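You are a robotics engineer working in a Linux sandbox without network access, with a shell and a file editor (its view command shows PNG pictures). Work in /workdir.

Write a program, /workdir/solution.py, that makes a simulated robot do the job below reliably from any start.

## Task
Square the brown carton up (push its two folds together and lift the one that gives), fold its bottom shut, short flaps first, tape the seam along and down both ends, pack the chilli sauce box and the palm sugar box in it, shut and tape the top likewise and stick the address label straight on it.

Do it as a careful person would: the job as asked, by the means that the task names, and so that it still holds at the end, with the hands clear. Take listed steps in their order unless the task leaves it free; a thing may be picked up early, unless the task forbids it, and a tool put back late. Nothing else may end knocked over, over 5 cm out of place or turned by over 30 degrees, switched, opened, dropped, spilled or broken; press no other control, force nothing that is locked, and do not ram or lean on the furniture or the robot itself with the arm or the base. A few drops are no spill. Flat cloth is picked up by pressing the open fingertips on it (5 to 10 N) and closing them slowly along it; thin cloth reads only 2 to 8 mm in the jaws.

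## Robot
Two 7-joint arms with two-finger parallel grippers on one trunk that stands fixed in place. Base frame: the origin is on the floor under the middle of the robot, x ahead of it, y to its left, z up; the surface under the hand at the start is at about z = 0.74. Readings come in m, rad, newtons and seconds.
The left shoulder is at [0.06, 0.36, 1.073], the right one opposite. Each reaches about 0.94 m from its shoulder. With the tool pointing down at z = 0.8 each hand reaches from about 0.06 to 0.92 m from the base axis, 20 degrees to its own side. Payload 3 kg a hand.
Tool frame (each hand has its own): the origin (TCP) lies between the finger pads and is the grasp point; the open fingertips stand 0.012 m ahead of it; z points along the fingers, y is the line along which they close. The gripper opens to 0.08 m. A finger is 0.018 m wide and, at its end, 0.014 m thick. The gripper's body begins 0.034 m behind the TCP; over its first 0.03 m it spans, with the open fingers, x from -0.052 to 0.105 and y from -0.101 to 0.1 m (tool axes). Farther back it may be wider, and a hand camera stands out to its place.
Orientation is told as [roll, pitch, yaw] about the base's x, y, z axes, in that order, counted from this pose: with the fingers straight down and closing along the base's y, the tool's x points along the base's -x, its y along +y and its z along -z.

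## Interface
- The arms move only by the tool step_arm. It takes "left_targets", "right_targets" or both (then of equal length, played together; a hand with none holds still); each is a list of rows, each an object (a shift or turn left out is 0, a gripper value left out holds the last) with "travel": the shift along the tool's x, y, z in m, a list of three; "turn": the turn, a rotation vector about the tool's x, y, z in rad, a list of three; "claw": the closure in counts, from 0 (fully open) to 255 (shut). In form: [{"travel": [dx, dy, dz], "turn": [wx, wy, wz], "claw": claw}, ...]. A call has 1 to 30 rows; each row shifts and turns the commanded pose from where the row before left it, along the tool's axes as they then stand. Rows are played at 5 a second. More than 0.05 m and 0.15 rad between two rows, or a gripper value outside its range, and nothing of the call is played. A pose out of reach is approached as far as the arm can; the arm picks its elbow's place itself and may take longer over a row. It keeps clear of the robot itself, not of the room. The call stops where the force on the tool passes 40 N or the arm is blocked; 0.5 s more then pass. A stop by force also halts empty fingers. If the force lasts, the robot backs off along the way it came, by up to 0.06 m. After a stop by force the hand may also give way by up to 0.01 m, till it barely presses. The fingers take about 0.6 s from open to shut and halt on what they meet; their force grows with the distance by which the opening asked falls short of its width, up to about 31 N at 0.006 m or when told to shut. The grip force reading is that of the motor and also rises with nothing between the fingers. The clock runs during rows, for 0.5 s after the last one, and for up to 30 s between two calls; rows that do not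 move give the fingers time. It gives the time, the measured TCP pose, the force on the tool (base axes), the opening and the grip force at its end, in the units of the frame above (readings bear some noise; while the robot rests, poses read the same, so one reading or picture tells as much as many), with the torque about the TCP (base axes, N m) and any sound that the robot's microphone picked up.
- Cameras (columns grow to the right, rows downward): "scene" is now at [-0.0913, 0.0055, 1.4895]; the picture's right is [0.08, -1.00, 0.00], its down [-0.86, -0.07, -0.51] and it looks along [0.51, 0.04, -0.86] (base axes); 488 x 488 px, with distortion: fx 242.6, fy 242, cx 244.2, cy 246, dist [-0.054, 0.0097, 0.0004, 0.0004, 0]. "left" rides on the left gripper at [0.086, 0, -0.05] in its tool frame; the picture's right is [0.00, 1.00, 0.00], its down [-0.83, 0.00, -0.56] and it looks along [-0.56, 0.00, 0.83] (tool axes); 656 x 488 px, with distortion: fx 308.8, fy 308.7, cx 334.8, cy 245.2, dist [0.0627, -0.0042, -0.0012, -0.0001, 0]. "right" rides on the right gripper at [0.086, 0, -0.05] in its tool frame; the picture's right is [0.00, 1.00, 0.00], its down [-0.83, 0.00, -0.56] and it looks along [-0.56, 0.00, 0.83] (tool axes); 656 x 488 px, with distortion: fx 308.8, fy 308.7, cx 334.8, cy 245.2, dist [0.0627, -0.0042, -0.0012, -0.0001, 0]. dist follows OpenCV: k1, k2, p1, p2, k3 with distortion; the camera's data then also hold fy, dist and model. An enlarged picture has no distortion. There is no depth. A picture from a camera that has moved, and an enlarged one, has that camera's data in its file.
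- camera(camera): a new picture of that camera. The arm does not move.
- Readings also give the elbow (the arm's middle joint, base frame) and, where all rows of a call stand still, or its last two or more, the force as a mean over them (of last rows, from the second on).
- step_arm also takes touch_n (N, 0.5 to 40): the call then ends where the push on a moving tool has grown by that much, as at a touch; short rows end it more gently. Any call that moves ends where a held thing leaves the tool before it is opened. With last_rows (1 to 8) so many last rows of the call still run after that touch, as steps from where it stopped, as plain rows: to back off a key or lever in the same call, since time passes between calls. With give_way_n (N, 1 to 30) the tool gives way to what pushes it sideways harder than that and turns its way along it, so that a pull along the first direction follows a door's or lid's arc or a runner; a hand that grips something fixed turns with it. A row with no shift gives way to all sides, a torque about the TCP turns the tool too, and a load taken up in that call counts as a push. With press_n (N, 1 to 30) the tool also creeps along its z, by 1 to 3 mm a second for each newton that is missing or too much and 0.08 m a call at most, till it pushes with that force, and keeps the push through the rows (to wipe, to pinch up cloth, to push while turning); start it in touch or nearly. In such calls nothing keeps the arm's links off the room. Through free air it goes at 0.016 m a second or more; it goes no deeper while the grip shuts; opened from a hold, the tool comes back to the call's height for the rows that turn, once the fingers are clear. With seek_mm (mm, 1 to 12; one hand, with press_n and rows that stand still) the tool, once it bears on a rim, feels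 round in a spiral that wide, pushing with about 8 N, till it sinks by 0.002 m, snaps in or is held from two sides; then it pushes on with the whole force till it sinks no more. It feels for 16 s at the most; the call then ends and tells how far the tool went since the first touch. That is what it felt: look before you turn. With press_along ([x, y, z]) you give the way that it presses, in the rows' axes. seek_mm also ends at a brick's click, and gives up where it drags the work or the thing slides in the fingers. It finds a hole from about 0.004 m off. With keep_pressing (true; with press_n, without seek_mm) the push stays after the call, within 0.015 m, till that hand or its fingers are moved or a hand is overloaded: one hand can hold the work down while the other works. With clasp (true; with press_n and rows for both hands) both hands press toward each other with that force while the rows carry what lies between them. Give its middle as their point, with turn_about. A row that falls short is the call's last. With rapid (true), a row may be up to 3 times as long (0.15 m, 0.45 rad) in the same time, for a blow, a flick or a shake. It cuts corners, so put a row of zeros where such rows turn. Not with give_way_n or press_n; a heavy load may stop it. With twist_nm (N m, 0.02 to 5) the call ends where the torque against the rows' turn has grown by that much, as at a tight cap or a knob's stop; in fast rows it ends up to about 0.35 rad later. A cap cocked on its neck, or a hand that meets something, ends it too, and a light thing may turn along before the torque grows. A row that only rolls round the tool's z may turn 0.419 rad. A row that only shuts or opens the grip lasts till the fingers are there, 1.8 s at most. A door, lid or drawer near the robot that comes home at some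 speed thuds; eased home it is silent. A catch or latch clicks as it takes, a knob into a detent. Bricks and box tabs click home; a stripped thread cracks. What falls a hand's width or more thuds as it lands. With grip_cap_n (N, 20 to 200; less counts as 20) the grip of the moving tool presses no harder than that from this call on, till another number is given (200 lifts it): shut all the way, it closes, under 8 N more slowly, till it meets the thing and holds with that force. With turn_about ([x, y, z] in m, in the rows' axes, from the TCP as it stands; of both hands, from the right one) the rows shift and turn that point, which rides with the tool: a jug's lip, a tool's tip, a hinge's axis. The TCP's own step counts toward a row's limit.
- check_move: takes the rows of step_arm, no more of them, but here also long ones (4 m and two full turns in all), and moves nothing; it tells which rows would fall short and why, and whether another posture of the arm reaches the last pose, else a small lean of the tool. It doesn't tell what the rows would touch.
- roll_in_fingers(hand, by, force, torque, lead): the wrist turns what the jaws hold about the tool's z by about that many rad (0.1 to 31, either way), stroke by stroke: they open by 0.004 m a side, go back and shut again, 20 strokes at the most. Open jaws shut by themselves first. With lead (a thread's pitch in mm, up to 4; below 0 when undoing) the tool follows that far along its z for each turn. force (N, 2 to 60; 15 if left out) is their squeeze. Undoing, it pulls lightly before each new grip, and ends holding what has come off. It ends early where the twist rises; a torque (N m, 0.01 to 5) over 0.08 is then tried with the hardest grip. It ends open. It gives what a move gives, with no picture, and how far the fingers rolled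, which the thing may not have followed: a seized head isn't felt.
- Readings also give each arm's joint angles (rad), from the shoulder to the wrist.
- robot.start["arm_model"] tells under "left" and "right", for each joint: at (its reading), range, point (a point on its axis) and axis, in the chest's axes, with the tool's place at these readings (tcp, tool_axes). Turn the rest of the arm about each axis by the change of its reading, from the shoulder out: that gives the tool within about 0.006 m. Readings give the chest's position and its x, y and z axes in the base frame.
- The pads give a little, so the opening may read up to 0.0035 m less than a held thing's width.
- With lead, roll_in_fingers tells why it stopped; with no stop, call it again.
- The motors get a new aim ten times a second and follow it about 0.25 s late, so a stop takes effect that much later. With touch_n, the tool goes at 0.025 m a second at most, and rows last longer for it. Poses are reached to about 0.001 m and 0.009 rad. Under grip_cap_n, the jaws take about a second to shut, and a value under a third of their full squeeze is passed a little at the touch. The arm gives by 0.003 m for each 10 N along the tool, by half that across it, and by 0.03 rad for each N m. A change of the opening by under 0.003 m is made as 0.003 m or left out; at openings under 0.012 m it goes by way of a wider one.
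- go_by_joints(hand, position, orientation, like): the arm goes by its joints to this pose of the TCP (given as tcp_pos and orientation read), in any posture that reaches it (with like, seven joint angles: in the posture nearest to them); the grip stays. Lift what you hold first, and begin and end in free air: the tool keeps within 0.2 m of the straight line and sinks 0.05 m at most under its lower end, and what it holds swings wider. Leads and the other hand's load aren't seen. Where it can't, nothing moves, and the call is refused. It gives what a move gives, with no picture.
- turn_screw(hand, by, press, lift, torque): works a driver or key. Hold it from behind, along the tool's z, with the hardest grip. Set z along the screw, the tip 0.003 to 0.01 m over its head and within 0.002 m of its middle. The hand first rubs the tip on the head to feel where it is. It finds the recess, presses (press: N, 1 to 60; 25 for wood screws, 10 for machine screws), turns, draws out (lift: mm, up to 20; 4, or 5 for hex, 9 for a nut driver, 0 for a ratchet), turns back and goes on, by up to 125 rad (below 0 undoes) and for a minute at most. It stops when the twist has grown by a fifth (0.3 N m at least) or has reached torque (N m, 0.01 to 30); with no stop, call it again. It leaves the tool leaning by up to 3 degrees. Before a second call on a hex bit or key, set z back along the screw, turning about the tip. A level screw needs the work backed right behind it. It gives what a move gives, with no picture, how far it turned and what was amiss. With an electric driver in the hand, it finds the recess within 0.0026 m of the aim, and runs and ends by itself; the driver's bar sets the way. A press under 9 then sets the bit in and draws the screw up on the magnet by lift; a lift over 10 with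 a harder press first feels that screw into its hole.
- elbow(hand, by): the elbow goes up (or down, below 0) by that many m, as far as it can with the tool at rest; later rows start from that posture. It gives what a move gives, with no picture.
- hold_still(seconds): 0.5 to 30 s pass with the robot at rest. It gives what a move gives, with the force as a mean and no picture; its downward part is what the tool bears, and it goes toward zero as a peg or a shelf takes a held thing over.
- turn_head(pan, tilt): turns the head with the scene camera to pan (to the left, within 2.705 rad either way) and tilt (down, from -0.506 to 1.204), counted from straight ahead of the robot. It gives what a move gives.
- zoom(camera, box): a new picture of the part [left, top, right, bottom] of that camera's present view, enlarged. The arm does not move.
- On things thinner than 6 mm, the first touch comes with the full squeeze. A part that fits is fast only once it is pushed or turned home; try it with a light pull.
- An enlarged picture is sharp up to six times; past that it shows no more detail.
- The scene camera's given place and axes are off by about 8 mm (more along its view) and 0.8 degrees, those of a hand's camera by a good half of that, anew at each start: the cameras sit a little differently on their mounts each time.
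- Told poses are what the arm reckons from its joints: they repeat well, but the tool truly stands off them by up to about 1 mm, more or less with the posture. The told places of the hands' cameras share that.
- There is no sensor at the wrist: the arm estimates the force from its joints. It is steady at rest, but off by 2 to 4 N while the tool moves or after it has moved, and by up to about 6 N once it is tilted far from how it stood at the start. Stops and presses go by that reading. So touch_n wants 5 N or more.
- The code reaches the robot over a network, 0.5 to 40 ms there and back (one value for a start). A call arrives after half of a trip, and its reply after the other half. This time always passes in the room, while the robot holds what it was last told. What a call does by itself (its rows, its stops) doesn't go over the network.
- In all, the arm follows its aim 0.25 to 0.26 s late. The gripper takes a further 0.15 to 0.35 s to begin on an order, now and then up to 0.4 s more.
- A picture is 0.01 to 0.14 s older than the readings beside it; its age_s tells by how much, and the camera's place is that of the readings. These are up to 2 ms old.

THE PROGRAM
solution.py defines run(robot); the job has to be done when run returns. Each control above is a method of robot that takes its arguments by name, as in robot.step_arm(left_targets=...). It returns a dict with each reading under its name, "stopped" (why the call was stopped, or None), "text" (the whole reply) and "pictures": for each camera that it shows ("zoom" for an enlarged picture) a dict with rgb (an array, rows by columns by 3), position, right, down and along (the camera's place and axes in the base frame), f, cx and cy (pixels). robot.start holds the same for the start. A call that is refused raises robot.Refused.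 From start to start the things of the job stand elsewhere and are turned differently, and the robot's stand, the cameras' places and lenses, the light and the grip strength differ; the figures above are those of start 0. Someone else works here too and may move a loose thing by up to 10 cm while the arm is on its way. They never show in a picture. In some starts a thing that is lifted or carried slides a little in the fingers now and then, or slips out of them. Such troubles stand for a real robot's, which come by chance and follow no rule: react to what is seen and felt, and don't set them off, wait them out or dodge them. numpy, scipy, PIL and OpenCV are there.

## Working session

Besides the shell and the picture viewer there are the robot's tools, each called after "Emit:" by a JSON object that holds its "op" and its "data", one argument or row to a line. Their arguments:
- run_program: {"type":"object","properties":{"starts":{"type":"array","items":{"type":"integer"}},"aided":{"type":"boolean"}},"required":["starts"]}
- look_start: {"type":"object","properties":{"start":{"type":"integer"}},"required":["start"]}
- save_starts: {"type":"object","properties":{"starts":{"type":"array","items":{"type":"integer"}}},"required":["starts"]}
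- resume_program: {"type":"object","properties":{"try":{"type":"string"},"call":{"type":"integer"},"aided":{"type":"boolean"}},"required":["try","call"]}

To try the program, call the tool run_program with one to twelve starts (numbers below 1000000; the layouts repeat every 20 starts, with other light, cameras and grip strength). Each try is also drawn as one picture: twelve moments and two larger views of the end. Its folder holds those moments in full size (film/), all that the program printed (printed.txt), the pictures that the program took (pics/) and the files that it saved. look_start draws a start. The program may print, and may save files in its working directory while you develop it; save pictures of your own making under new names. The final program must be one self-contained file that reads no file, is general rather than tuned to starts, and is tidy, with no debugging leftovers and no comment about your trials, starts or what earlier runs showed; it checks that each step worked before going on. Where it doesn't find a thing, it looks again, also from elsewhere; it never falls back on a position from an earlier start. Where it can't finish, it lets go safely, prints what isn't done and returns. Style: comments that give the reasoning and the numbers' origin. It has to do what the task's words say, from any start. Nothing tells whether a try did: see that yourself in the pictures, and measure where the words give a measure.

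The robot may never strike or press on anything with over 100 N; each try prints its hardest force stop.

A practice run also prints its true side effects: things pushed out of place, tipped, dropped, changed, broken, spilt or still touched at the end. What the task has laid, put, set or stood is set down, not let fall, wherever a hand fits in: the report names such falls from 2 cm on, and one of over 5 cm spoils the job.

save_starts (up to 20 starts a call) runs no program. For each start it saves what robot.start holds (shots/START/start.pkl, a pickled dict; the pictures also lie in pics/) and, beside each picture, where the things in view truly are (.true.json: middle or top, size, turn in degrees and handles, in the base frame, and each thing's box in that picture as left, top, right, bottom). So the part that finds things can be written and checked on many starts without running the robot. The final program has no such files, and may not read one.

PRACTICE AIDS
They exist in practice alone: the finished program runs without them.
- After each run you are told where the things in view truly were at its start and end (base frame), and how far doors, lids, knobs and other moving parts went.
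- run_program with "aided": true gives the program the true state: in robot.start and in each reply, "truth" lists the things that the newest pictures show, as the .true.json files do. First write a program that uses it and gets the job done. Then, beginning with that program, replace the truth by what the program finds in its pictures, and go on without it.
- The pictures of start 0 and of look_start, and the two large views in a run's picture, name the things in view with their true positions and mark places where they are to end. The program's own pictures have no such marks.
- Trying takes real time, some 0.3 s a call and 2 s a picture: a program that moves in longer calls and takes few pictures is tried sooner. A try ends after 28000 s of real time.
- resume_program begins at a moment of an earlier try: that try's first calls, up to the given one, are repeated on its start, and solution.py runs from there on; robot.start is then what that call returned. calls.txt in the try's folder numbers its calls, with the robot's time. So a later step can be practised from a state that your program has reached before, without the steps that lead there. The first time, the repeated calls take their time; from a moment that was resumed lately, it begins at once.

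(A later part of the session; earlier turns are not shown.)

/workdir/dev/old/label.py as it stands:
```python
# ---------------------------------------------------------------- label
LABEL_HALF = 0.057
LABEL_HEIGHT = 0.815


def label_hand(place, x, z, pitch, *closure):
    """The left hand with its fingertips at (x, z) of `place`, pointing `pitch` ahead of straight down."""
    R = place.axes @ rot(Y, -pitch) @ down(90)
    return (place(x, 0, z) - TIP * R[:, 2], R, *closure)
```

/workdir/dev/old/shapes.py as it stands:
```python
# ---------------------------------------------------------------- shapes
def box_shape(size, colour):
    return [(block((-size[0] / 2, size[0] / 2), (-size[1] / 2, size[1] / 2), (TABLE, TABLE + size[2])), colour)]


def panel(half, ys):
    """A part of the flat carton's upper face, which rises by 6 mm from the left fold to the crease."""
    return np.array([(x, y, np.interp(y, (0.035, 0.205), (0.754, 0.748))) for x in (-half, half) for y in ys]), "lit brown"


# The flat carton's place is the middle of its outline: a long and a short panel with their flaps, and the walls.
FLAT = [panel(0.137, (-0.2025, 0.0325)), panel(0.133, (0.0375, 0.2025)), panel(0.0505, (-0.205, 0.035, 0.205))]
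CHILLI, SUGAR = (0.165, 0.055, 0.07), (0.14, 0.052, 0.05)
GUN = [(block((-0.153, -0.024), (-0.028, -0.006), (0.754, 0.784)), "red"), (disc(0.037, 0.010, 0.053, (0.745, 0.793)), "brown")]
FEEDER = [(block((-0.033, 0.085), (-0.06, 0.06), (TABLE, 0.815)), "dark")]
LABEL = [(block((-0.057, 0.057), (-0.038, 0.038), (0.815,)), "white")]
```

```bash
cd /workdir/dev; cat job.py wrap.py all.sh
```

```text
# ---------------------------------------------------------------- the job
class Job:
    def __init__(self, robot):
        self.robot, self.arms = robot, Arms(robot)
        self.flat = Thing("flat carton", [FLAT], range(-90, 90, 4), [FLAT_ROUGH])
        self.gun = Thing("tape gun", GUN_SHAPES, range(-180, 180, 6), GUN_ROUGHS)
        self.label = Thing("address label", [LABEL], range(-60, 61, 5))
        self.feeder = Thing("label feeder", [FEEDER], ())
        self.chilli, self.sugar = Box("chilli sauce box", CHILLI, "red"), Box("palm sugar box", SUGAR, "yellow")
        self.chilli.beside, self.sugar.beside = [self.sugar, self.feeder], [self.chilli, self.feeder]
        self.eyes = self.work = self.carton = self.gun_home = None

    def steps(self):
        return [("make room for the carton", self.prepare),
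                ("square the carton up", self.square_up),
                ("fold its bottom shut", lambda: self.shut(RIM_BOTTOM_UP)),
                ("tape its bottom", lambda: self.tape(RIM_BOTTOM_UP)),
                ("turn it upright", self.turn_upright),
                ("pack the chilli sauce box", lambda: self.pack(self.chilli, 1, 18, 0.8205)),
                ("pack the palm sugar box", lambda: self.pack(self.sugar, -1, 9, 0.808)),
                ("fold its top shut", lambda: self.shut(RIM_UPRIGHT)),
                ("tape its top", lambda: self.tape(RIM_UPRIGHT)),
                ("stick the label on", self.stick_label)]

    def see_carton(self, shape, state, near=None):
        self.arms.withdraw()
        self.carton = self.eyes.locate(shape, Sleeve(near) if near else self.carton, state)

    def see_held_carton(self, rim):
        self.carton = self.eyes.locate(shut_shape(rim), self.carton, "shut", in_view=0.6)

    def prepare(self):
        self.arms.withdraw()
        self.eyes = Eyes(self.robot, self.arms)
        self.eyes.calibrate(self.flat)
        self.make_room()

    def make_room(self):
        """Park the boxes and slide the carton to the work place, one at a time, looking afresh after each."""
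        eyes = self.eyes
        for _ in range(8):
            self.gun_home, self.feeder.place = eyes.find(self.gun), eyes.find(self.label)
            for thing in (self.chilli, self.sugar, self.flat):
                eyes.find(thing)
            best = choose_work_place(eyes.front, self.feeder.footprint() + self.gun.footprint())
            if not (self.work and self.work.near(best, 0.025, 6)):
                self.work = best
            goal = self.work.moved(0, -0.085)  # the flat carton's middle, with its lower long wall on the work place
            way = [footprint(FLAT_ROUGH, self.flat.place.toward(goal, share))[0] for share in np.linspace(0, 1, 5)]
            for box, room in ((self.sugar, WORK_ROOM), (self.chilli, WORK_ROOM + WRIST_ROOM)):
                taken = placed(self.work, room) + way
                if gap(box.footprint(), taken) < 0.005:
                    others = [part for thing in (self.label, *box.beside) for part in thing.footprint()]
                    spot = choose_parking(box, taken, others, eyes.front, eyes.left)
                    if not box.place.near(spot, 0.02, 180):
                        with suppress(Slipped):
                            park_box(self.arms, eyes, box, spot)
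                            box.place = spot
                        self.arms.withdraw("left")
                        break
            else:
                if self.flat.place.near(goal, 0.008, 2):
                    return
                with suppress(Blocked):
                    slide_flat(self.arms, self.flat.place, goal)
                self.arms.withdraw()
        raise Trouble("the work place does not come clear")

    def square_up(self):
        for _ in range(3):
            crease = self.flat.place.moved(0, -0.035)  # between the two lower walls
            if take_folds(self.arms, crease):
                break
            self.arms.withdraw()
            self.make_room()
        else:
            raise Trouble("the folds do not come between the hands")
        open_sleeve(self.arms, crease)
        self.carton = Sleeve(self.flat.place.moved(0, 0.06), 17, lying=True)
        self.see_carton(LYING, "opened")
        stand_bottom_up(self.arms, self.carton, self.work)
        self.see_carton(open_shape(RIM_BOTTOM_UP), "standing on its flaps", self.work)
        spread(self.arms, self.carton, RIM_BOTTOM_UP, both=False)
        self.see_carton(open_shape(RIM_BOTTOM_UP, (0, 45)), "standing with its far flap spread")

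    def shut(self, rim):
        shut_flaps(self.arms, self.carton, rim, both=rim == RIM_UPRIGHT)
        self.arms.withdraw("right")
        self.see_held_carton(rim)

    def tape(self, rim):
        """One strip up the right end and along the seam; then the carton is turned round for the other end."""
        shape = shut_shape(rim)
        self.strip(rim, 0.112)
        self.see_carton(shape, "held shut by the tape")
        turn_round(self.arms, self.carton, self.work, rim + BOARD)
        self.see_carton(shape, "turned round", self.work)
        hold_seam(self.arms, self.carton, rim, 0.004)
        self.strip(rim, -0.06)
        self.see_carton(shape, "held shut by the tape")

    def strip(self, rim, until):
        """Lay a strip while the left hand holds the flaps; where it fails, another goes over it."""
        arms, eyes = self.arms, self.eyes
        for _ in range(8):
            with suppress(Slipped):
                self.fetch_gun()
                grip = see_grip(arms, eyes)
                if grip.along > -0.115:  # else it has slid too far, and is taken afresh
                    lay_strip(arms, self.carton, rim, grip, until)
                    grip = see_grip(arms, eyes)
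                put_gun(arms, self.gun_home, self.carton.yaw, grip)
            self.tidy_gun()
            self.see_held_carton(rim)
            if tape_lies(arms, eyes, self.carton, rim, 0.105):
                return
            hold_seam(arms, self.carton, rim, 0.003)
        raise Trouble("the tape does not lie along the seam")

    def fetch_gun(self):
        left_at = self.gun.place
        grip_gun(self.arms, self.eyes, self.gun)
        if not self.gun.place.near(left_at, 0.02, 10):  # someone has put it elsewhere, and there it shall stay
            self.gun_home = self.gun.place
        self.arms.go("right", raising_way(self.gun.place, self.carton.yaw, Grip())[1:], step=0.03)

    def tidy_gun(self):
        for _ in range(8):
            self.arms.grip("right", OPEN)
            self.arms.withdraw("right")
            if self.eyes.find(self.gun, ["right"]).near(self.gun_home, 0.02, 10) and self.gun.shape is GUN:
                return
            with suppress(Slipped, Blocked):
                right_gun(self.arms, self.eyes, self.gun, self.gun_home)
        raise Trouble("the gun does not come back to its place")

    def turn_upright(self):
        stand_upright(self.arms, self.carton, self.work)
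        self.see_carton(open_shape(RIM_UPRIGHT), "upright", self.work)
        spread(self.arms, self.carton, RIM_UPRIGHT, both=True)
        self.see_carton(open_shape(RIM_UPRIGHT, (45, 45)), "upright with its flaps spread")

    def pack(self, box, *how):
        for _ in range(4):
            self.eyes.find(box)
            with suppress(Slipped):
                pack_box(self.arms, self.eyes, box, self.carton, *how)
            done = packed(self.arms, self.eyes, box, self.carton)
            self.see_carton(open_shape(RIM_UPRIGHT, (45, 45)), "upright with its flaps spread")
            if done:
                box.place = None
                return
        raise Trouble(f"the {box.name} is not in the carton")

    def stick_label(self):
        arms, eyes, top = self.arms, self.eyes, RIM_UPRIGHT + BOARD
        room = placed(eyes.find(self.label), LABEL_ROOM)
        clear = next(place for y in np.arange(0, 1, 0.01) for place in [self.carton.changed(0, -y, 0)]
                     if gap(footprint(shut_shape(RIM_UPRIGHT), place), room) > 0.01)
        if not clear.near(self.carton, 0.005, 1):
            swivel(arms, self.carton, clear, HALF_LONG + BOARD, top)
            self.see_carton(shut_shape(RIM_UPRIGHT), "clear of the feeder", clear)
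        for _ in range(3):
            spot = self.carton.moved(0.045, 0).turned(-90)  # on the far flap, which carries all of it
            with suppress(Slipped):
                take_label(arms, eyes, self.label)
                lay_label(arms, spot, top)
                press_label(arms, spot, top)
            self.see_carton(shut_shape(RIM_UPRIGHT), "shut")
            slant = label_slant(eyes, self.carton.moved(0.045, 0).turned(-90), top)
            if slant is not None:
                if slant > 5:
                    raise Trouble(f"the label lies {slant:.0f} degrees askew")
                return
            if fit([eyes.close_up(LABEL, self.label.place)], LABEL, self.label.place)[1] < 0.6:
                raise Trouble("the label is neither on the carton nor on the feeder")
        raise Trouble("the label does not come off the feeder")

    def let_go(self):
        """Lower what a hand still holds till it stands; then open the hands and draw them away."""
        for hand in HANDS:
            with suppress(Trouble, self.robot.Refused):
                if self.arms.holds(hand):
                    p, R = self.arms.aim[hand]
                    self.arms.go(hand, (at_height(p, TABLE + 0.025), R), step=0.005, touch_n=6)
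                self.arms.grip(hand, OPEN)
                self.arms.withdraw(hand)


def run(robot):
    job = Job(robot)
    steps = job.steps()
    for done, (_, step) in enumerate(steps):
        try:
            step()
        except (Trouble, robot.Refused) as trouble:
            job.let_go()
            print(f"Stopped, since {trouble}.  Not done: {'; '.join(name for name, _ in steps[done:])}.")
            return
    print("The carton is packed, taped and labelled.")
# ---- development wrapper
import sys, pickle, time, traceback
LOG=open('trace.txt','w'); TRUTH={}; SNAP=set()
def where():
    return [(f.name,f.lineno) for f in traceback.extract_stack() if f.name not in ('g','where','move','go','shift','grip','rest','swing','take','<lambda>','look','close_up','w') and f.filename==where.__code__.co_filename][2:]
class Spy:
    def __init__(s,r): s.r=r; s.start=r.start; s.Refused=r.Refused; s.n=0; s.last=''; s.T={}; s.t=0
    def __getattr__(s,k):
        f=getattr(s.r,k)
        def g(**kw):
            o=f(**kw); s.n+=1; W=where(); tag='/'.join(w[0] for w in W[-2:-1])+' %s:%d'%(W[-1] if W else ('',0)); s.t=o.get('t',s.t)
            if o.get('pictures') and o.get('truth'): s.T={t['name']:t for t in o['truth']}; TRUTH[s.n]=(tag,s.T)
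            l=[x for x in o.get('text','').splitlines() if 'stops so far' in x]; h=[x for x in o.get('text','').splitlines() if x.startswith('heard')]
            if 'left_tcp_pos' in o and not o.get('pictures'):
                print(s.n,'%.0f'%s.t,k[:4],tag,*['%s%s F%s w%.4f q%s'%(c[0],np.round(o[c+'_tcp_pos'],3),np.round(o[c+'_contact_force']),o[c+'_width'],np.round(o[c+'_joint angles'],1)) for c in HANDS if c+'_targets' in kw or kw.get('hand')==c],o.get('stopped') or '',*h,file=LOG,flush=True)
            else: print(s.n,k,tag,kw.get('camera'),file=LOG,flush=True)
            if (o.get('stopped') and not ('touch_n' in kw and 'as much as was asked' in o['stopped'])) or (l and l[0]!=s.last and ': 0' not in l[0]): print('SPY',s.n,tag,o.get('stopped'),l)
            if any('thud' in x for x in h): print('SPY',s.n,tag,h)
            if l: s.last=l[0]
            if W and W[-1][0] in SNAP and k=='step_arm': s.n+=1; s.r.zoom(camera='scene',box=[130,130,330,330])
            return o
        return g
def true_place(T,name):
    if name=='carton':
        t=T.get('brown carton'); P=lambda n:T.get('brown carton %s wall'%n,{}).get('centre')
        if not t: return
        yaw=wrap(t['yaw']+90-15,180)+15
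        if t['centre'][2]<0.75: c=t['centre']
        elif P('back'): c=(np.array(P('back'))+t['centre'])/2
        elif P('left') and P('right'): c=(np.array(P('left'))+P('right'))/2
        else: return
        return Place(*c[:2],yaw)
    t=T.get({'flat carton':'brown carton','tape gun':'red tape gun'}.get(name,name))
    if t:
        P=Place(*t['centre'][:2],t['yaw']+(90 if name in('flat carton','address label') else 0))
        return P.moved(0,-0.085) if name=='flat carton' else P
def err(spy,name,P):
    Q=true_place(spy.T,name)
    return '%s %s'%(name.split()[-1 if 'box' not in name else 0],P)+(' err %.1f %.1f %.1f'%(*Q.local(P.origin)[:2]*1000,wrap(P.yaw-Q.yaw,180)) if Q else '')
_fit=fit; SH=[0]
def fit(*a,**k):
    r=_fit(*a,**k); SH[0]=r[0].share=r[1]; return r
def hook(cls,name,say):
    f=getattr(cls,name) if cls else globals()[name]
    def w(*a,**k):
        r=f(*a,**k); say(r,*a,**k); return r
    setattr(cls,name,w) if cls else globals().__setitem__(name,w)
def run(robot):
    np.set_printoptions(suppress=True,linewidth=250); spy=Spy(robot); t0=time.time()
    def note(*a): print('#',*a,file=LOG,flush=True)
    hook(Eyes,'find',lambda r,e,t,*a:note('find',err(spy,t.name,r),'%.2f'%SH[0]))
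    hook(Eyes,'approach',lambda r,e,h,t,l:note('approach',err(spy,t.name,r),'%.2f'%SH[0]))
    _loc=Eyes.locate
    def loc(e,s,p,st,**k):
        try: return _loc(e,s,p,st,**k)
        except Trouble:
            Q=true_place(spy.T,'carton'); print('LOCATE FAILED',spy.n,st,'%.2f'%SH[0],Q)
            if not Q: raise
            return Sleeve(Q,p.skew,p.lying)
    Eyes.locate=loc
    hook(Eyes,'locate',lambda r,e,s,p,st,**k:note('locate',st,err(spy,'carton',r),'skew %.1f'%r.skew,'%.2f'%getattr(r,'share',0)))
    hook(Eyes,'calibrate',lambda r,e,t:note('calibrate',err(spy,t.name,t.place),'edges %.3f %.3f'%(e.front,e.left)))
    hook(None,'see_grip',lambda r,*a:note('grip %.4f %.1f'%(r.along,r.slant)))
    hook(None,'choose_work_place',lambda r,*a:note('work',r))
    hook(None,'label_slant',lambda r,*a:print('label slant',r))
    hook(None,'tape_lies',lambda r,*a:r or print('TAPE NOT SEEN',spy.n))
    hook(None,'packed',lambda r,*a:r or print('NOT PACKED',spy.n))
    job=Job(spy); steps=job.steps()
    try:
        first=resume(job,spy) if 'resume' in globals() else 0
        if 'extra' in globals(): extra(job,spy)
        for i,(name,step) in list(enumerate(steps+[('end',None)]))[first:]:
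            pickle.dump(dict(mounts=job.eyes and job.eyes.mounts,edges=job.eyes and (job.eyes.front,job.eyes.left),**{k:p and (*p.origin[:2],p.yaw) for k,p in dict(work=job.work,carton=job.carton,gun=job.gun.place,flat=job.flat.place).items()}),open('state%d.pkl'%i,'wb'))
            note('STEP',i,name,'call',spy.n)
            if i>=min(LAST,len(steps)): break
            step()
        print('done t=%.0f calls %d real %.0f'%(spy.t,spy.n,time.time()-t0))
    except Trouble as e:
        print('TROUBLE call',spy.n,e,[(f.name,f.lineno) for f in traceback.extract_tb(e.__traceback__)][1:])
        spy.zoom(camera='scene',box=[100,100,400,400]); job.let_go()
    finally: pickle.dump(TRUTH,open('truth.pkl','wb'))
LAST=99
#!/bin/bash
cd /workdir/dev; ./mk.sh core.py sight.py shapes.py plan.py eyes.py carton.py flaps.py gun.py boxes.py label.py job.py "$@"
```

```bash
cd /workdir/dev; cat sight.py shapes.py plan.py eyes.py
```

```text
# ---------------------------------------------------------------- pictures
# Hue is the angle of (log R/G, log G/B) against the grey table, in degrees.
HUES = {"red": (-45, 28), "plain red": (-45, 28), "brown": (33, 68), "lit brown": (33, 68), "yellow": (66, 120), "warm": (-45, 68)}
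CELL = 0.004


class Picture:
    """A camera's picture; `mount` is the shift (m) and turn (rad) of the true camera against the told one."""

    def __init__(self, data, mount):
        self.mount = mount
        self.position = np.array(data["position"])
        self.axes = np.column_stack([data[axis] for axis in ("right", "down", "along")])
        self.focal = np.array([data["f"], data.get("fy", data["f"])])
        self.middle = np.array([data["cx"], data["cy"]])
        self.lens = data.get("dist", np.zeros(4))[:4]
        self.size = np.array(data["rgb"].shape[1::-1])
        rgb = cv2.GaussianBlur(data["rgb"].astype(np.float32), (0, 0), 0.7) + 4
        self.chroma = -np.diff(np.log(rgb), axis=2)
        self.warmth = (rgb[..., 0] - rgb[..., 2]) / (rgb[..., 0] + rgb[..., 2])
        self.light = rgb.mean(2)
        self.glare = np.clip((self.light - 170) / 50, 0, 1)
        # Colours are told against the table, which fills the plainer half of the space before the robot.
        pixels = self.project(grid(np.arange(0.4, 0.85, 0.01), np.arange(-0.75, 0.35, 0.01), TABLE))
        pixels = pixels[self.holds(pixels)].astype(int)
        chroma, light = self.chroma[pixels[:, 1], pixels[:, 0]], self.light[pixels[:, 1], pixels[:, 0]]
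        plain = np.argsort(chroma.sum(1))[:len(pixels) // 2]
        self.grey, self.table_light = (np.median(chroma[plain], 0), np.median(light[plain])) if len(plain) else (0, 128)
        self.grey_warmth = np.tanh(np.sum(self.grey) / 2)

    def project(self, points):
        p = ((points - self.position) @ self.axes - self.mount[:3]) @ Rotation.from_rotvec(self.mount[3:]).as_matrix()
        depth = np.maximum(p[..., 2], 0.01)
        x, y = p[..., 0] / depth, p[..., 1] / depth
        k1, k2, p1, p2 = self.lens
        r2 = np.minimum(x * x + y * y, 4)
        bulge = 1 + k1 * r2 + k2 * r2 * r2
        return self.middle + self.focal * np.stack([x * bulge + 2 * p1 * x * y + p2 * (r2 + 2 * x * x),
                                                    y * bulge + 2 * p2 * x * y + p1 * (r2 + 2 * y * y)], -1)

    def scale(self, points):
        """Pixels per metre at these points."""
        return self.focal[0] / np.maximum((points - self.position) @ self.axes[:, 2], 0.01)

    def holds(self, pixels):
        return np.all((pixels >= 1) & (pixels < self.size - 2), -1)

    def read(self, image, pixels):
        return ndimage.map_coordinates(image, [pixels[..., 1], pixels[..., 0]], order=1, mode="nearest")

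    def shows(self, colour):
        """Where the picture has this colour, from 0 to 1; glare on the glossy things leaves only a tint."""
        a, b = np.moveaxis(self.chroma - self.grey, 2, 0)
        if colour == "white":
            return np.clip(0.5 + np.log(self.light / self.table_light) / 2, 0, 1) * np.clip(2 - np.hypot(a, b) / 0.2, 0, 1)
        hue, (low, high) = np.degrees(np.arctan2(b, a)), HUES[colour]
        depth = np.hypot(a, b) * (1 if "brown" in colour else 1 + 2 * self.glare)
        return np.clip((depth - 0.14) / 0.12, 0, 1) * ((hue > low) & (hue < high))

    def profiles(self, colour, lines):
        """Along lines of pixels that run out of a thing: a measure that falls by about 1 at its edge."""
        light, warmth = self.read(self.light, lines), self.read(self.warmth, lines) - self.grey_warmth
        if colour == "white":
            return 2 * light / light.max(1, keepdims=True)
        if colour == "lit brown":  # only the upper face counts, not the shaded board below it
            return 4 * warmth * light / light.max(1, keepdims=True)
        if colour == "brown":
            return 4 * warmth
        redness = 1.5 * self.read((self.chroma - self.grey) @ (1, -1), lines)  # tells red from wood
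        if colour == "plain red":
            return np.maximum(redness, 0)
        # The boxes' white print and stripes belong to them too.
        return np.clip(np.maximum(redness if colour == "red" else 3 * warmth, 2.5 * np.log(light / light[:, -1:]) - 0.2), 0, 1)


def grid(xs, ys, z):
    return np.stack(np.broadcast_arrays(xs[:, None], ys[None, :], z), -1)


def block(xs, ys, zs):
    return np.array([(x, y, z) for x in xs for y in ys for z in zs])


def disc(x, y, radius, zs):
    return np.array([(x + radius * cos(a), y + radius * sin(a), z) for a in range(0, 360, 15) for z in zs])


def hull(points):
    """Indices of the convex outline of points in a plane, counter-clockwise."""
    return cv2.convexHull(np.float32(points), returnPoints=False)[:, 0]


def depth_in(polygon, points):
    """How far the points lie inside a convex, counter-clockwise polygon (below 0: outside)."""
    sides = np.roll(polygon, -1, 0) - polygon
    inward = np.column_stack([-sides[:, 1], sides[:, 0]]) / np.linalg.norm(sides, axis=1)[:, None]
    return (points @ inward.T - (polygon * inward).sum(1)).min(-1)


def around(place, reach):
    return [(middle - reach, middle + reach) for middle in place.origin[:2]]


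# A shape is a list of convex parts (corners, colour) in its own place; a part without a colour only hides others.

def search(picture, shape, xs, ys, yaws):
    """Up to four places, the best first, where the shape's colours stand out from what is round them."""
    reach = int(max(np.abs(corners[:, :2]).max() for corners, _ in shape) * 1.42 / CELL) + 5
    xs, ys = (np.arange(low - reach * CELL, high + reach * CELL, CELL) for low, high in (xs, ys))
    solids = []
    for corners, colour in shape:
        if colour:
            # A cell is filled if the colour shows at both the part's foot and its top above that cell.
            image = picture.shows(colour)
            levels = [picture.project(grid(xs, ys, z)) for z in (corners[:, 2].min(), corners[:, 2].max())]
            solid = np.min([picture.read(image, px) * picture.holds(px) for px in levels], 0)
            solids.append((corners[hull(corners[:, :2])], np.float32(solid)))
    cells = grid(*[np.arange(-reach, reach + 1) * CELL] * 2, 0)
    scores = np.zeros((len(yaws), len(xs) - 2 * reach, len(ys) - 2 * reach))
    for score, yaw in zip(scores, yaws):
        for foot, solid in solids:
            depth = depth_in(foot[:, :2], (cells @ rot(Z, yaw))[..., :2])
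            inside, ring = depth > 0.001, (depth < -0.004) & (depth > -0.016)
            score += cv2.matchTemplate(solid, np.float32(inside / inside.sum() - ring / ring.sum()), cv2.TM_CCORR) / len(solids)
    best = scores.max(0)
    peaks = np.argwhere((best == ndimage.maximum_filter(best, 35)) & (best > 0.15))
    return [Place(xs[i + reach], ys[j + reach], yaws[scores[:, i, j].argmax()])
            for i, j in sorted(peaks, key=lambda peak: -best[tuple(peak)])[:4]]


def outline(picture, shape, place):
    """Points 4 mm apart on the shape's outline in the picture, their outward normals there and their colours."""
    rings = []
    for corners, _ in shape:
        pixels = picture.project(place.points(corners))
        order = hull(pixels)
        rings.append((corners[order], pixels[order]))
    points, normals, colours = [], [], []
    for (corners, pixels), (_, colour) in zip(rings, shape):
        for a, b, side in zip(corners, np.roll(corners, -1, 0), np.roll(pixels, -1, 0) - pixels) if colour else ():
            count = round(np.linalg.norm(b - a) / CELL)
            if count < 2 or not side.any():
                continue
            along, normal = a + (b - a) * (np.arange(count)[:, None] + 0.5) / count, unit([side[1], -side[0]])
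            seen, out = picture.project(place.points(along)), picture.scale(place.points(along))[:, None] * normal
            free = picture.holds(seen)
            for other in (ring for _, ring in rings if ring is not pixels):
                free &= (depth_in(other, seen + 0.0005 * out) < 0) & (depth_in(other, seen + 0.008 * out) < 0)
            points += list(along[free])
            normals += [normal] * free.sum()
            colours += [colour] * free.sum()
    return np.reshape(points, (-1, 3)), np.reshape(normals, (-1, 2)), np.array(colours)


class Edges:
    """Where the picture has the steepest edge within `reach` (m) of each point of a shape's outline."""

    def __init__(self, picture, shape, place, reach):
        points, normals, colours = outline(picture, shape, place)
        self.picture, self.count = picture, len(points)
        pixels, scale = picture.project(place.points(points)), picture.scale(place.points(points))
        steps = np.linspace(-1.25, 1.25, 41) * np.maximum(reach * scale, 3)[:, None]
        lines = pixels[:, None] + steps[..., None] * normals[:, None]
        profile = np.zeros(steps.shape)
        for colour in set(colours):
            profile[colours == colour] = picture.profiles(colour, lines[colours == colour])
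        fall = -ndimage.gaussian_filter1d(profile, 1.5, axis=1, order=1, mode="nearest")
        rows, peak = np.arange(len(points)), 4 + fall[:, 4:-4].argmax(1)
        before, top, after = (fall[rows, peak + i] for i in (-1, 0, 1))
        offset = steps[rows, peak] + (steps[:, 1] - steps[:, 0]) * (after - before) / np.maximum(2 * (2 * top - before - after), 1e-6)
        contrast = profile[rows, np.maximum(peak - 8, 0)] - profile[rows, np.minimum(peak + 8, 40)]
        found = (contrast > 0.2) & (top >= before) & (top >= after)
        self.points, self.normals, self.scale = points[found], normals[found], scale[found]
        self.pixels = (pixels + offset[:, None] * normals)[found]

    def misses(self, place):
        """How far (m) the outline at this place lies from the edges found."""
        return ((self.picture.project(place.points(self.points)) - self.pixels) * self.normals).sum(1) / self.scale

    def hits(self, place):
        return np.sum(np.abs(self.misses(place)) < 0.0025)


def fit(pictures, shape, place, reaches=(0.012, 0.006, 0.004)):
    """Move the shape onto its edges in the pictures; also gives the share of the outline that then lies on one."""
    for reach in reaches:
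        edges = [Edges(picture, shape, place, reach) for picture in pictures]

        def misses(change):
            # The weak pull toward the start settles what the edges leave open.
            return np.concatenate([e.misses(place.changed(*change * place.SLACK)) for e in edges] + [3e-5 * change])

        place = place.changed(*optimize.least_squares(misses, 0 * place.SLACK, loss="cauchy", f_scale=reach / 4).x * place.SLACK)
    return place, sum(e.hits(place) for e in edges) / max(sum(e.count for e in edges), 20)


def adjust(views, shape, place):
    """Find the cameras' mounts, and with them the shape's true place, from views (camera, picture, place seen)."""
    cameras = {camera: picture.mount for camera, picture, _ in views}
    # The stated errors of the mounts (8 mm and 0.8 degrees; hands: 0.6 of that) weigh against edges good to 3 mm,
    # since the points along one edge err together.
    spread = np.concatenate([np.repeat((0.008, 0.014), 3) * (1 if camera == "scene" else 0.6) for camera in cameras])
    edges = [Edges(picture, shape, seen, 0.01) for _, picture, seen in views]
    values = np.concatenate([[*place.origin[:2], place.yaw], *cameras.values()])

    def misses(values):
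        for mount, part in zip(cameras.values(), values[3:].reshape(-1, 6)):
            mount[:] = part
        return np.concatenate([e.misses(Place(*values[:3])) for e in edges] + [0.003 * values[3:] / spread])

    for reach in (0.01, 0.005, 0.004):
        values = optimize.least_squares(misses, values, loss="soft_l1", f_scale=reach / 4, x_scale="jac").x
        misses(values)
        edges = [Edges(picture, shape, Place(*values[:3]), max(reach / 2, 0.004)) for _, picture, _ in views]
    return Place(*values[:3]), min(e.hits(Place(*values[:3])) / max(e.count, 20) for e in edges)


def table_edges(picture):
    """x of the table's front edge, where it gets darker, and y of its left one, where the grey gives way to wood."""
    xs, ys = np.arange(0.15, 0.65, 0.002), np.arange(-0.45, 0.2, 0.005)
    light = np.log(np.median(picture.read(picture.light, picture.project(grid(xs, ys, TABLE))), 1))
    # Before the top's edge come 15 mm of its shaded side, then the darker floor.
    front = xs[20 + np.argmax(2 * light[22:] - light[18:-4] - light[:-22] - np.abs(light[22:] - np.log(picture.table_light)))]
    xs, ys = front + np.arange(0.03, 0.35, 0.005), np.arange(0, 0.75, 0.002)
    warm = picture.read(picture.warmth, picture.project(grid(xs, ys, TABLE))) > picture.grey_warmth + 0.1
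    return front, ys[np.cumsum(warm.mean(0) - 0.6).argmin()] - 0.01
# ---------------------------------------------------------------- the things' shapes, measured in pictures
def box_shape(size, colour):
    return [(block((-size[0] / 2, size[0] / 2), (-size[1] / 2, size[1] / 2), (TABLE, TABLE + size[2])), colour)]


def panel(half, ys):
    """A part of the flat carton's upper face, which rises by 6 mm from the left fold to the crease."""
    return np.array([(x, y, np.interp(y, (0.035, 0.205), (0.754, 0.748))) for x in (-half, half) for y in ys]), "lit brown"


# The flat carton's place is the middle of its outline: a long and a short panel with their flaps, and the walls.
FLAT = [panel(0.137, (-0.2025, 0.0325)), panel(0.133, (0.0375, 0.2025)), panel(0.0505, (-0.2042, 0.035, 0.2042))]
FLAT_ROUGH = [panel(0.135, (-0.204, 0.204))]
CHILLI, SUGAR = (0.165, 0.055, 0.07), (0.14, 0.052, 0.05)
GUN_MID = 0.769
GUN = [(block((-0.153, -0.024), (-0.028, -0.006), (0.754, 0.784)), "plain red"), (disc(0.037, 0.010, 0.053, (0.745, 0.793)), "brown")]
# Fallen on its other face, it has its plate over much of the roll.
GUN_OVER = [(block((-0.153, -0.024), (0.006, 0.028), (0.745, 0.773)), "plain red"), (disc(0.035, -0.010, 0.053, (0.743, 0.791)), "brown"),
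            (np.array([(0.14, 0.057, 0.796), (-0.043, 0.032, 0.796), (-0.043, -0.023, 0.796), (0.062, -0.023, 0.796)]), None)]


def gun_on_edge(side, pitch):
    """The gun standing on its roll (`side` 1) or its roller (-1), its plate toward -`side` y, its handle `pitch` degrees down."""
    roller = np.vstack([disc(0.1415, -0.0495, 0.012, (0.74, 0.793)), block((0.037,), (-0.04, 0.06), (0.745, 0.793))])
    parts = [(corners - GUN_MID * Z) @ (rot(Y, -pitch) @ rot(X, -90 * side)).T for corners in (GUN[0][0], GUN[1][0], roller)]
    lift = TABLE - np.vstack(parts)[:, 2].min()
    return [(corners + lift * Z, colour) for corners, colour in zip(parts, ("plain red", "brown", None))]


def gun_on_edge_rough(heights):
    """To search for, upright blocks: the sloping handle in two pieces at these heights, and the roll."""
    return [(block(xs, (-0.015, 0.015), (z - 0.013, z + 0.013)), "red") for xs, z in zip(((-0.147, -0.105), (-0.105, -0.06)), heights)
            ] + [(block((-0.01, 0.09), (-0.024, 0.024), (0.765, 0.825)), "warm")]


GUN_ON_ROLLER = gun_on_edge(-1, 6.5)
GUN_SHAPES = [GUN, GUN_OVER, gun_on_edge(1, 21), gun_on_edge(1, 0), GUN_ON_ROLLER]
GUN_ROUGHS = [GUN, GUN_OVER, *map(gun_on_edge_rough, ((0.759, 0.775), (0.82, 0.82), (0.754, 0.759)))]
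# The feeder is told in its label's place.
FEEDER_TOP = 0.815
FEEDER = [(block((-0.033, 0.085), (-0.06, 0.06), (TABLE, FEEDER_TOP)), None)]
LABEL = [(block((-0.057, 0.057), (-0.038, 0.038), (FEEDER_TOP,)), "white")]
# ---------------------------------------------------------------- room on the table
def patch(xs, ys):
    return block(xs, ys, (TABLE,))[[0, 2, 3, 1]]


def footprint(shape, place):
    """The shape's parts seen from above, as convex polygons."""
    return [place.points(corners[hull(corners[:, :2])]) for corners, _ in shape]


def gap(these, those):
    """The least room between two lists of convex polygons (below 0: they overlap)."""
    def apart(a, b):
        sides = np.roll(a, -1, 0) - a
        outward = np.column_stack([sides[:, 1], -sides[:, 0]]) / np.linalg.norm(sides, axis=1)[:, None]
        return ((b @ outward.T).min(0) - (a * outward).sum(1)).max()

    return min(max(apart(a[:, :2], b[:, :2]), apart(b[:, :2], a[:, :2])) for a in these for b in those)


# What the carton, the hands and the left wrist sweep round the work place, lower than the other things' tops.
WORK_ROOM = [patch((-0.15, 0.15), (-0.295, 0.25)), patch((-0.105, 0.105), (-0.345, 0.31))]
WRIST_ROOM = [patch((-0.06, 0.1), (0.31, 0.46))]
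# What the left hand and its camera sweep before the label, in the label's place.
LABEL_ROOM = [patch((-0.2, 0), (-0.05, 0.115))]


def placed(place, polygons):
    return [place.points(polygon) for polygon in polygons]


def choose_work_place(front, fixed):
    """Near the table's front edge, and as near as `fixed` things allow to where both arms have most range in their joints."""
    def cost(place):
        room = gap(placed(place, WORK_ROOM + WRIST_ROOM), fixed)
        return abs(place.origin[0] - 0.5) + abs(place.origin[1] + 0.08) + 0.004 * abs(place.yaw - 15) + 20 * max(0.015 - room, 0)

    # The standing carton's near corner lies 0.12 before its middle.
    return min((Place(front + x, y, yaw) for x in (0.135, 0.15) for y in np.arange(-0.34, 0.02, 0.01) for yaw in (5, 10, 15, 20)), key=cost)


def choose_parking(box, taken, others, front, left):
    """The nearest spot at the table's left end that is clear of `taken` and leaves room for the fingers beside the `others`."""
    def cost(place):
        foot, fingers = footprint(box.shape, place), [place.points(patch((-0.02, 0.02), (-0.06, 0.06)))]
        to_edge = min(foot[0][:, 0].min() - front, left - foot[0][:, 1].max())
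        room = min(gap(foot, taken + others), gap(fingers, others) + 0.01, to_edge + 0.01)
        return np.linalg.norm(place.origin - box.place.origin) + 0.001 * abs(place.yaw + 45) + 20 * max(0.025 - room, 0)

    spots = grid(front + np.arange(0.04, 0.5, 0.015), left - np.arange(0.04, 0.25, 0.015), 0).reshape(-1, 3)
    spots = spots[np.linalg.norm(spots - SHOULDER["left"], axis=1) < 0.77]  # the reach of a hand that points down
    return min((Place(x, y, yaw) for x, y, _ in spots for yaw in (-90, -60, -30, 0, 15)), key=cost)
# ---------------------------------------------------------------- finding things
def within(hand, p, radius):
    """The point, drawn in level toward the hand's shoulder till it lies no farther from it than `radius`."""
    out = at_height(p, 0) - SHOULDER[hand]
    return p - out * max(0, 1 - radius / np.linalg.norm(out))


class Thing:
    """A loose thing: the shapes that it may lie in, the headings to try and, if given, plainer shapes to search for."""

    def __init__(self, name, shapes, yaws, roughs=None):
        self.name, self.shapes, self.yaws, self.roughs = name, shapes, yaws, roughs or shapes
        self.shape, self.place = shapes[0], None

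    def footprint(self):
        return footprint(self.shape, self.place)

    def best_fit(self, picture, shape, place):
        """Shape, place and share of the outline found, starting from this guess.

        From some sides one shape half fits another, so a middling fit is compared with those of the others.
        """
        fits = [(shape, *fit([picture], shape, place))]
        if len(self.shapes) > 1 and 0.3 < fits[0][2] < 0.8:
            fits += [(other, *fit([picture], other, guess)) for other, rough in zip(self.shapes, self.roughs)
                     for guess in search(picture, rough, *around(place, 0.08), self.yaws)]
        return max(fits, key=lambda result: result[2])


class Eyes:
    def __init__(self, robot, arms):
        self.robot, self.arms = robot, arms
        self.mounts = {camera: np.zeros(6) for camera in ("scene", *HANDS)}
        robot.turn_head(pan=-0.2, tilt=0.85)  # has the whole reach of both arms in view
        self.scene = self.look("scene")
        self.front, self.left = table_edges(self.scene)

    def look(self, camera):
        return Picture(self.robot.camera(camera=camera)["pictures"][camera], self.mounts[camera])

    def close_up(self, shape, place, margin=0.04):
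        """An enlarged picture of the shape from the head, which stays as it is."""
        corners = place.points(np.vstack([corners for corners, _ in shape]))
        pixels = self.scene.project(corners)
        half = min(np.ptp(pixels, axis=0).max() / 2 + margin * self.scene.scale(corners).max(), self.scene.size.min() / 2)
        middle = np.clip((pixels.min(0) + pixels.max(0)) / 2, half, self.scene.size - half)
        box = [int(v) for v in (*(middle - half), *(middle + half))]
        return Picture(self.robot.zoom(camera="scene", box=box)["pictures"]["zoom"], self.mounts["scene"])

    def look_down(self, hand, target, yaw, height=1.02):
        """The hand's picture from above, with `target` in its middle, as far as the arm's reach allows."""
        # The camera stands 0.086 behind the TCP and looks 34 degrees ahead.
        p = at_height(target, height) - rot(Z, yaw) @ X * (0.6 * (height + 0.05 - TABLE) - 0.086)
        self.arms.go(hand, (within(hand, p, 0.72), down(yaw)))
        return self.look(hand)

    def find(self, thing, hands=HANDS):
        """Look where the thing was last; else search the table from the head, and then with the cameras of these (free) hands."""
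        def pictures():
            yield self.look("scene")
            for hand in hands:
                for y in (0.25, -0.05) if hand == "left" else (-0.6, -0.3):
                    yield self.look_down(hand, (self.front + 0.2, y), 0, 1.12)
                self.arms.withdraw(hand)

        def guesses():
            if thing.place:
                yield self.close_up(thing.shape, thing.place), thing.shape, thing.place
            for picture in pictures():
                table = (self.front, self.front + 0.57), (self.left - 1.28, self.left + 0.05)
                found = [(rank, shape, place) for shape, rough in zip(thing.shapes, thing.roughs)
                         for rank, place in enumerate(search(picture, rough, *table, thing.yaws))]
                for _, shape, place in sorted(found, key=lambda guess: guess[0]):
                    yield self.close_up(shape, place) if picture.mount is self.mounts["scene"] else picture, shape, place

        for guess in guesses():
            shape, place, share = thing.best_fit(*guess)
            if share > 0.6:
                self.arms.withdraw(*hands)
                thing.shape, thing.place = shape, place
                return place
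        raise Trouble(f"the {thing.name} is not to be seen")

    def calibrate(self, flat):
        """Find how the three cameras sit on their mounts, from five views of the flat carton."""
        def view(camera, picture):
            seen = search(picture, FLAT_ROUGH, *around(place, 0.05), place.yaw + np.arange(-3, 4, 3))
            return camera, picture, fit([picture], flat.shape, (seen + [place])[0])[0]

        for _ in range(3):
            place = self.find(flat)
            views = [view("scene", self.close_up(flat.shape, place))]
            for hand, side in zip(HANDS, (1, -1)):
                for y, yaw in ((0.05, 90), (0.17, 10)):
                    views.append(view(hand, self.look_down(hand, place(0, side * y, 0), place.yaw - side * yaw)))
                self.arms.withdraw(hand)
            flat.place, share = adjust(views, flat.shape, place)
            # The views only agree if the carton lay still all the while.
            self.scene = self.look("scene")
            if share > 0.6 and fit([self.close_up(flat.shape, place)], flat.shape, flat.place)[0].near(flat.place, 0.003, 1):
                self.front, self.left = table_edges(self.scene)
                return
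            for mount in self.mounts.values():
                mount[:] = 0
        raise Trouble("the cameras do not agree on where the carton lies")

    def approach(self, hand, thing, look):
        """Bring the hand over the thing, which may have been moved meanwhile; `look` goes there and takes the picture."""
        for _ in range(4):
            expected = thing.place
            shape, place, share = thing.best_fit(look(expected), thing.shape, expected)
            if share > 0.5:
                thing.shape, thing.place = shape, place
                if place.near(expected, 0.015, 8):
                    return place
            else:
                self.arms.withdraw(hand)
                self.find(thing, [hand])
        raise Trouble(f"the {thing.name} is not where the head sees it")

    def locate(self, shape, place, state, in_view=1.0):
        """Check that the carton has this shape and stands near `place`; gives its exact place.

        `in_view` is the share of its outline that the left arm is sure to leave free.
        """
        reaches = (0.02, 0.012, 0.006, 0.004)
        for _ in range(3):
            picture = self.close_up(shape, place, 0.06)
            seen, share = fit([picture], shape, place, reaches)
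            if share < 0.8 * in_view:
                shifts = grid(*[np.arange(-0.09, 0.1, 0.03)] * 2, 0).reshape(-1, 3)
                seen, share = max((fit([picture], shape, place.changed(*shift), reaches) for shift in shifts), key=lambda result: result[1])
            if share > 0.65 * in_view and seen.near(place, 0.04, 10):
                return seen
            place = seen
        raise Trouble(f"the carton is not {state}")
```

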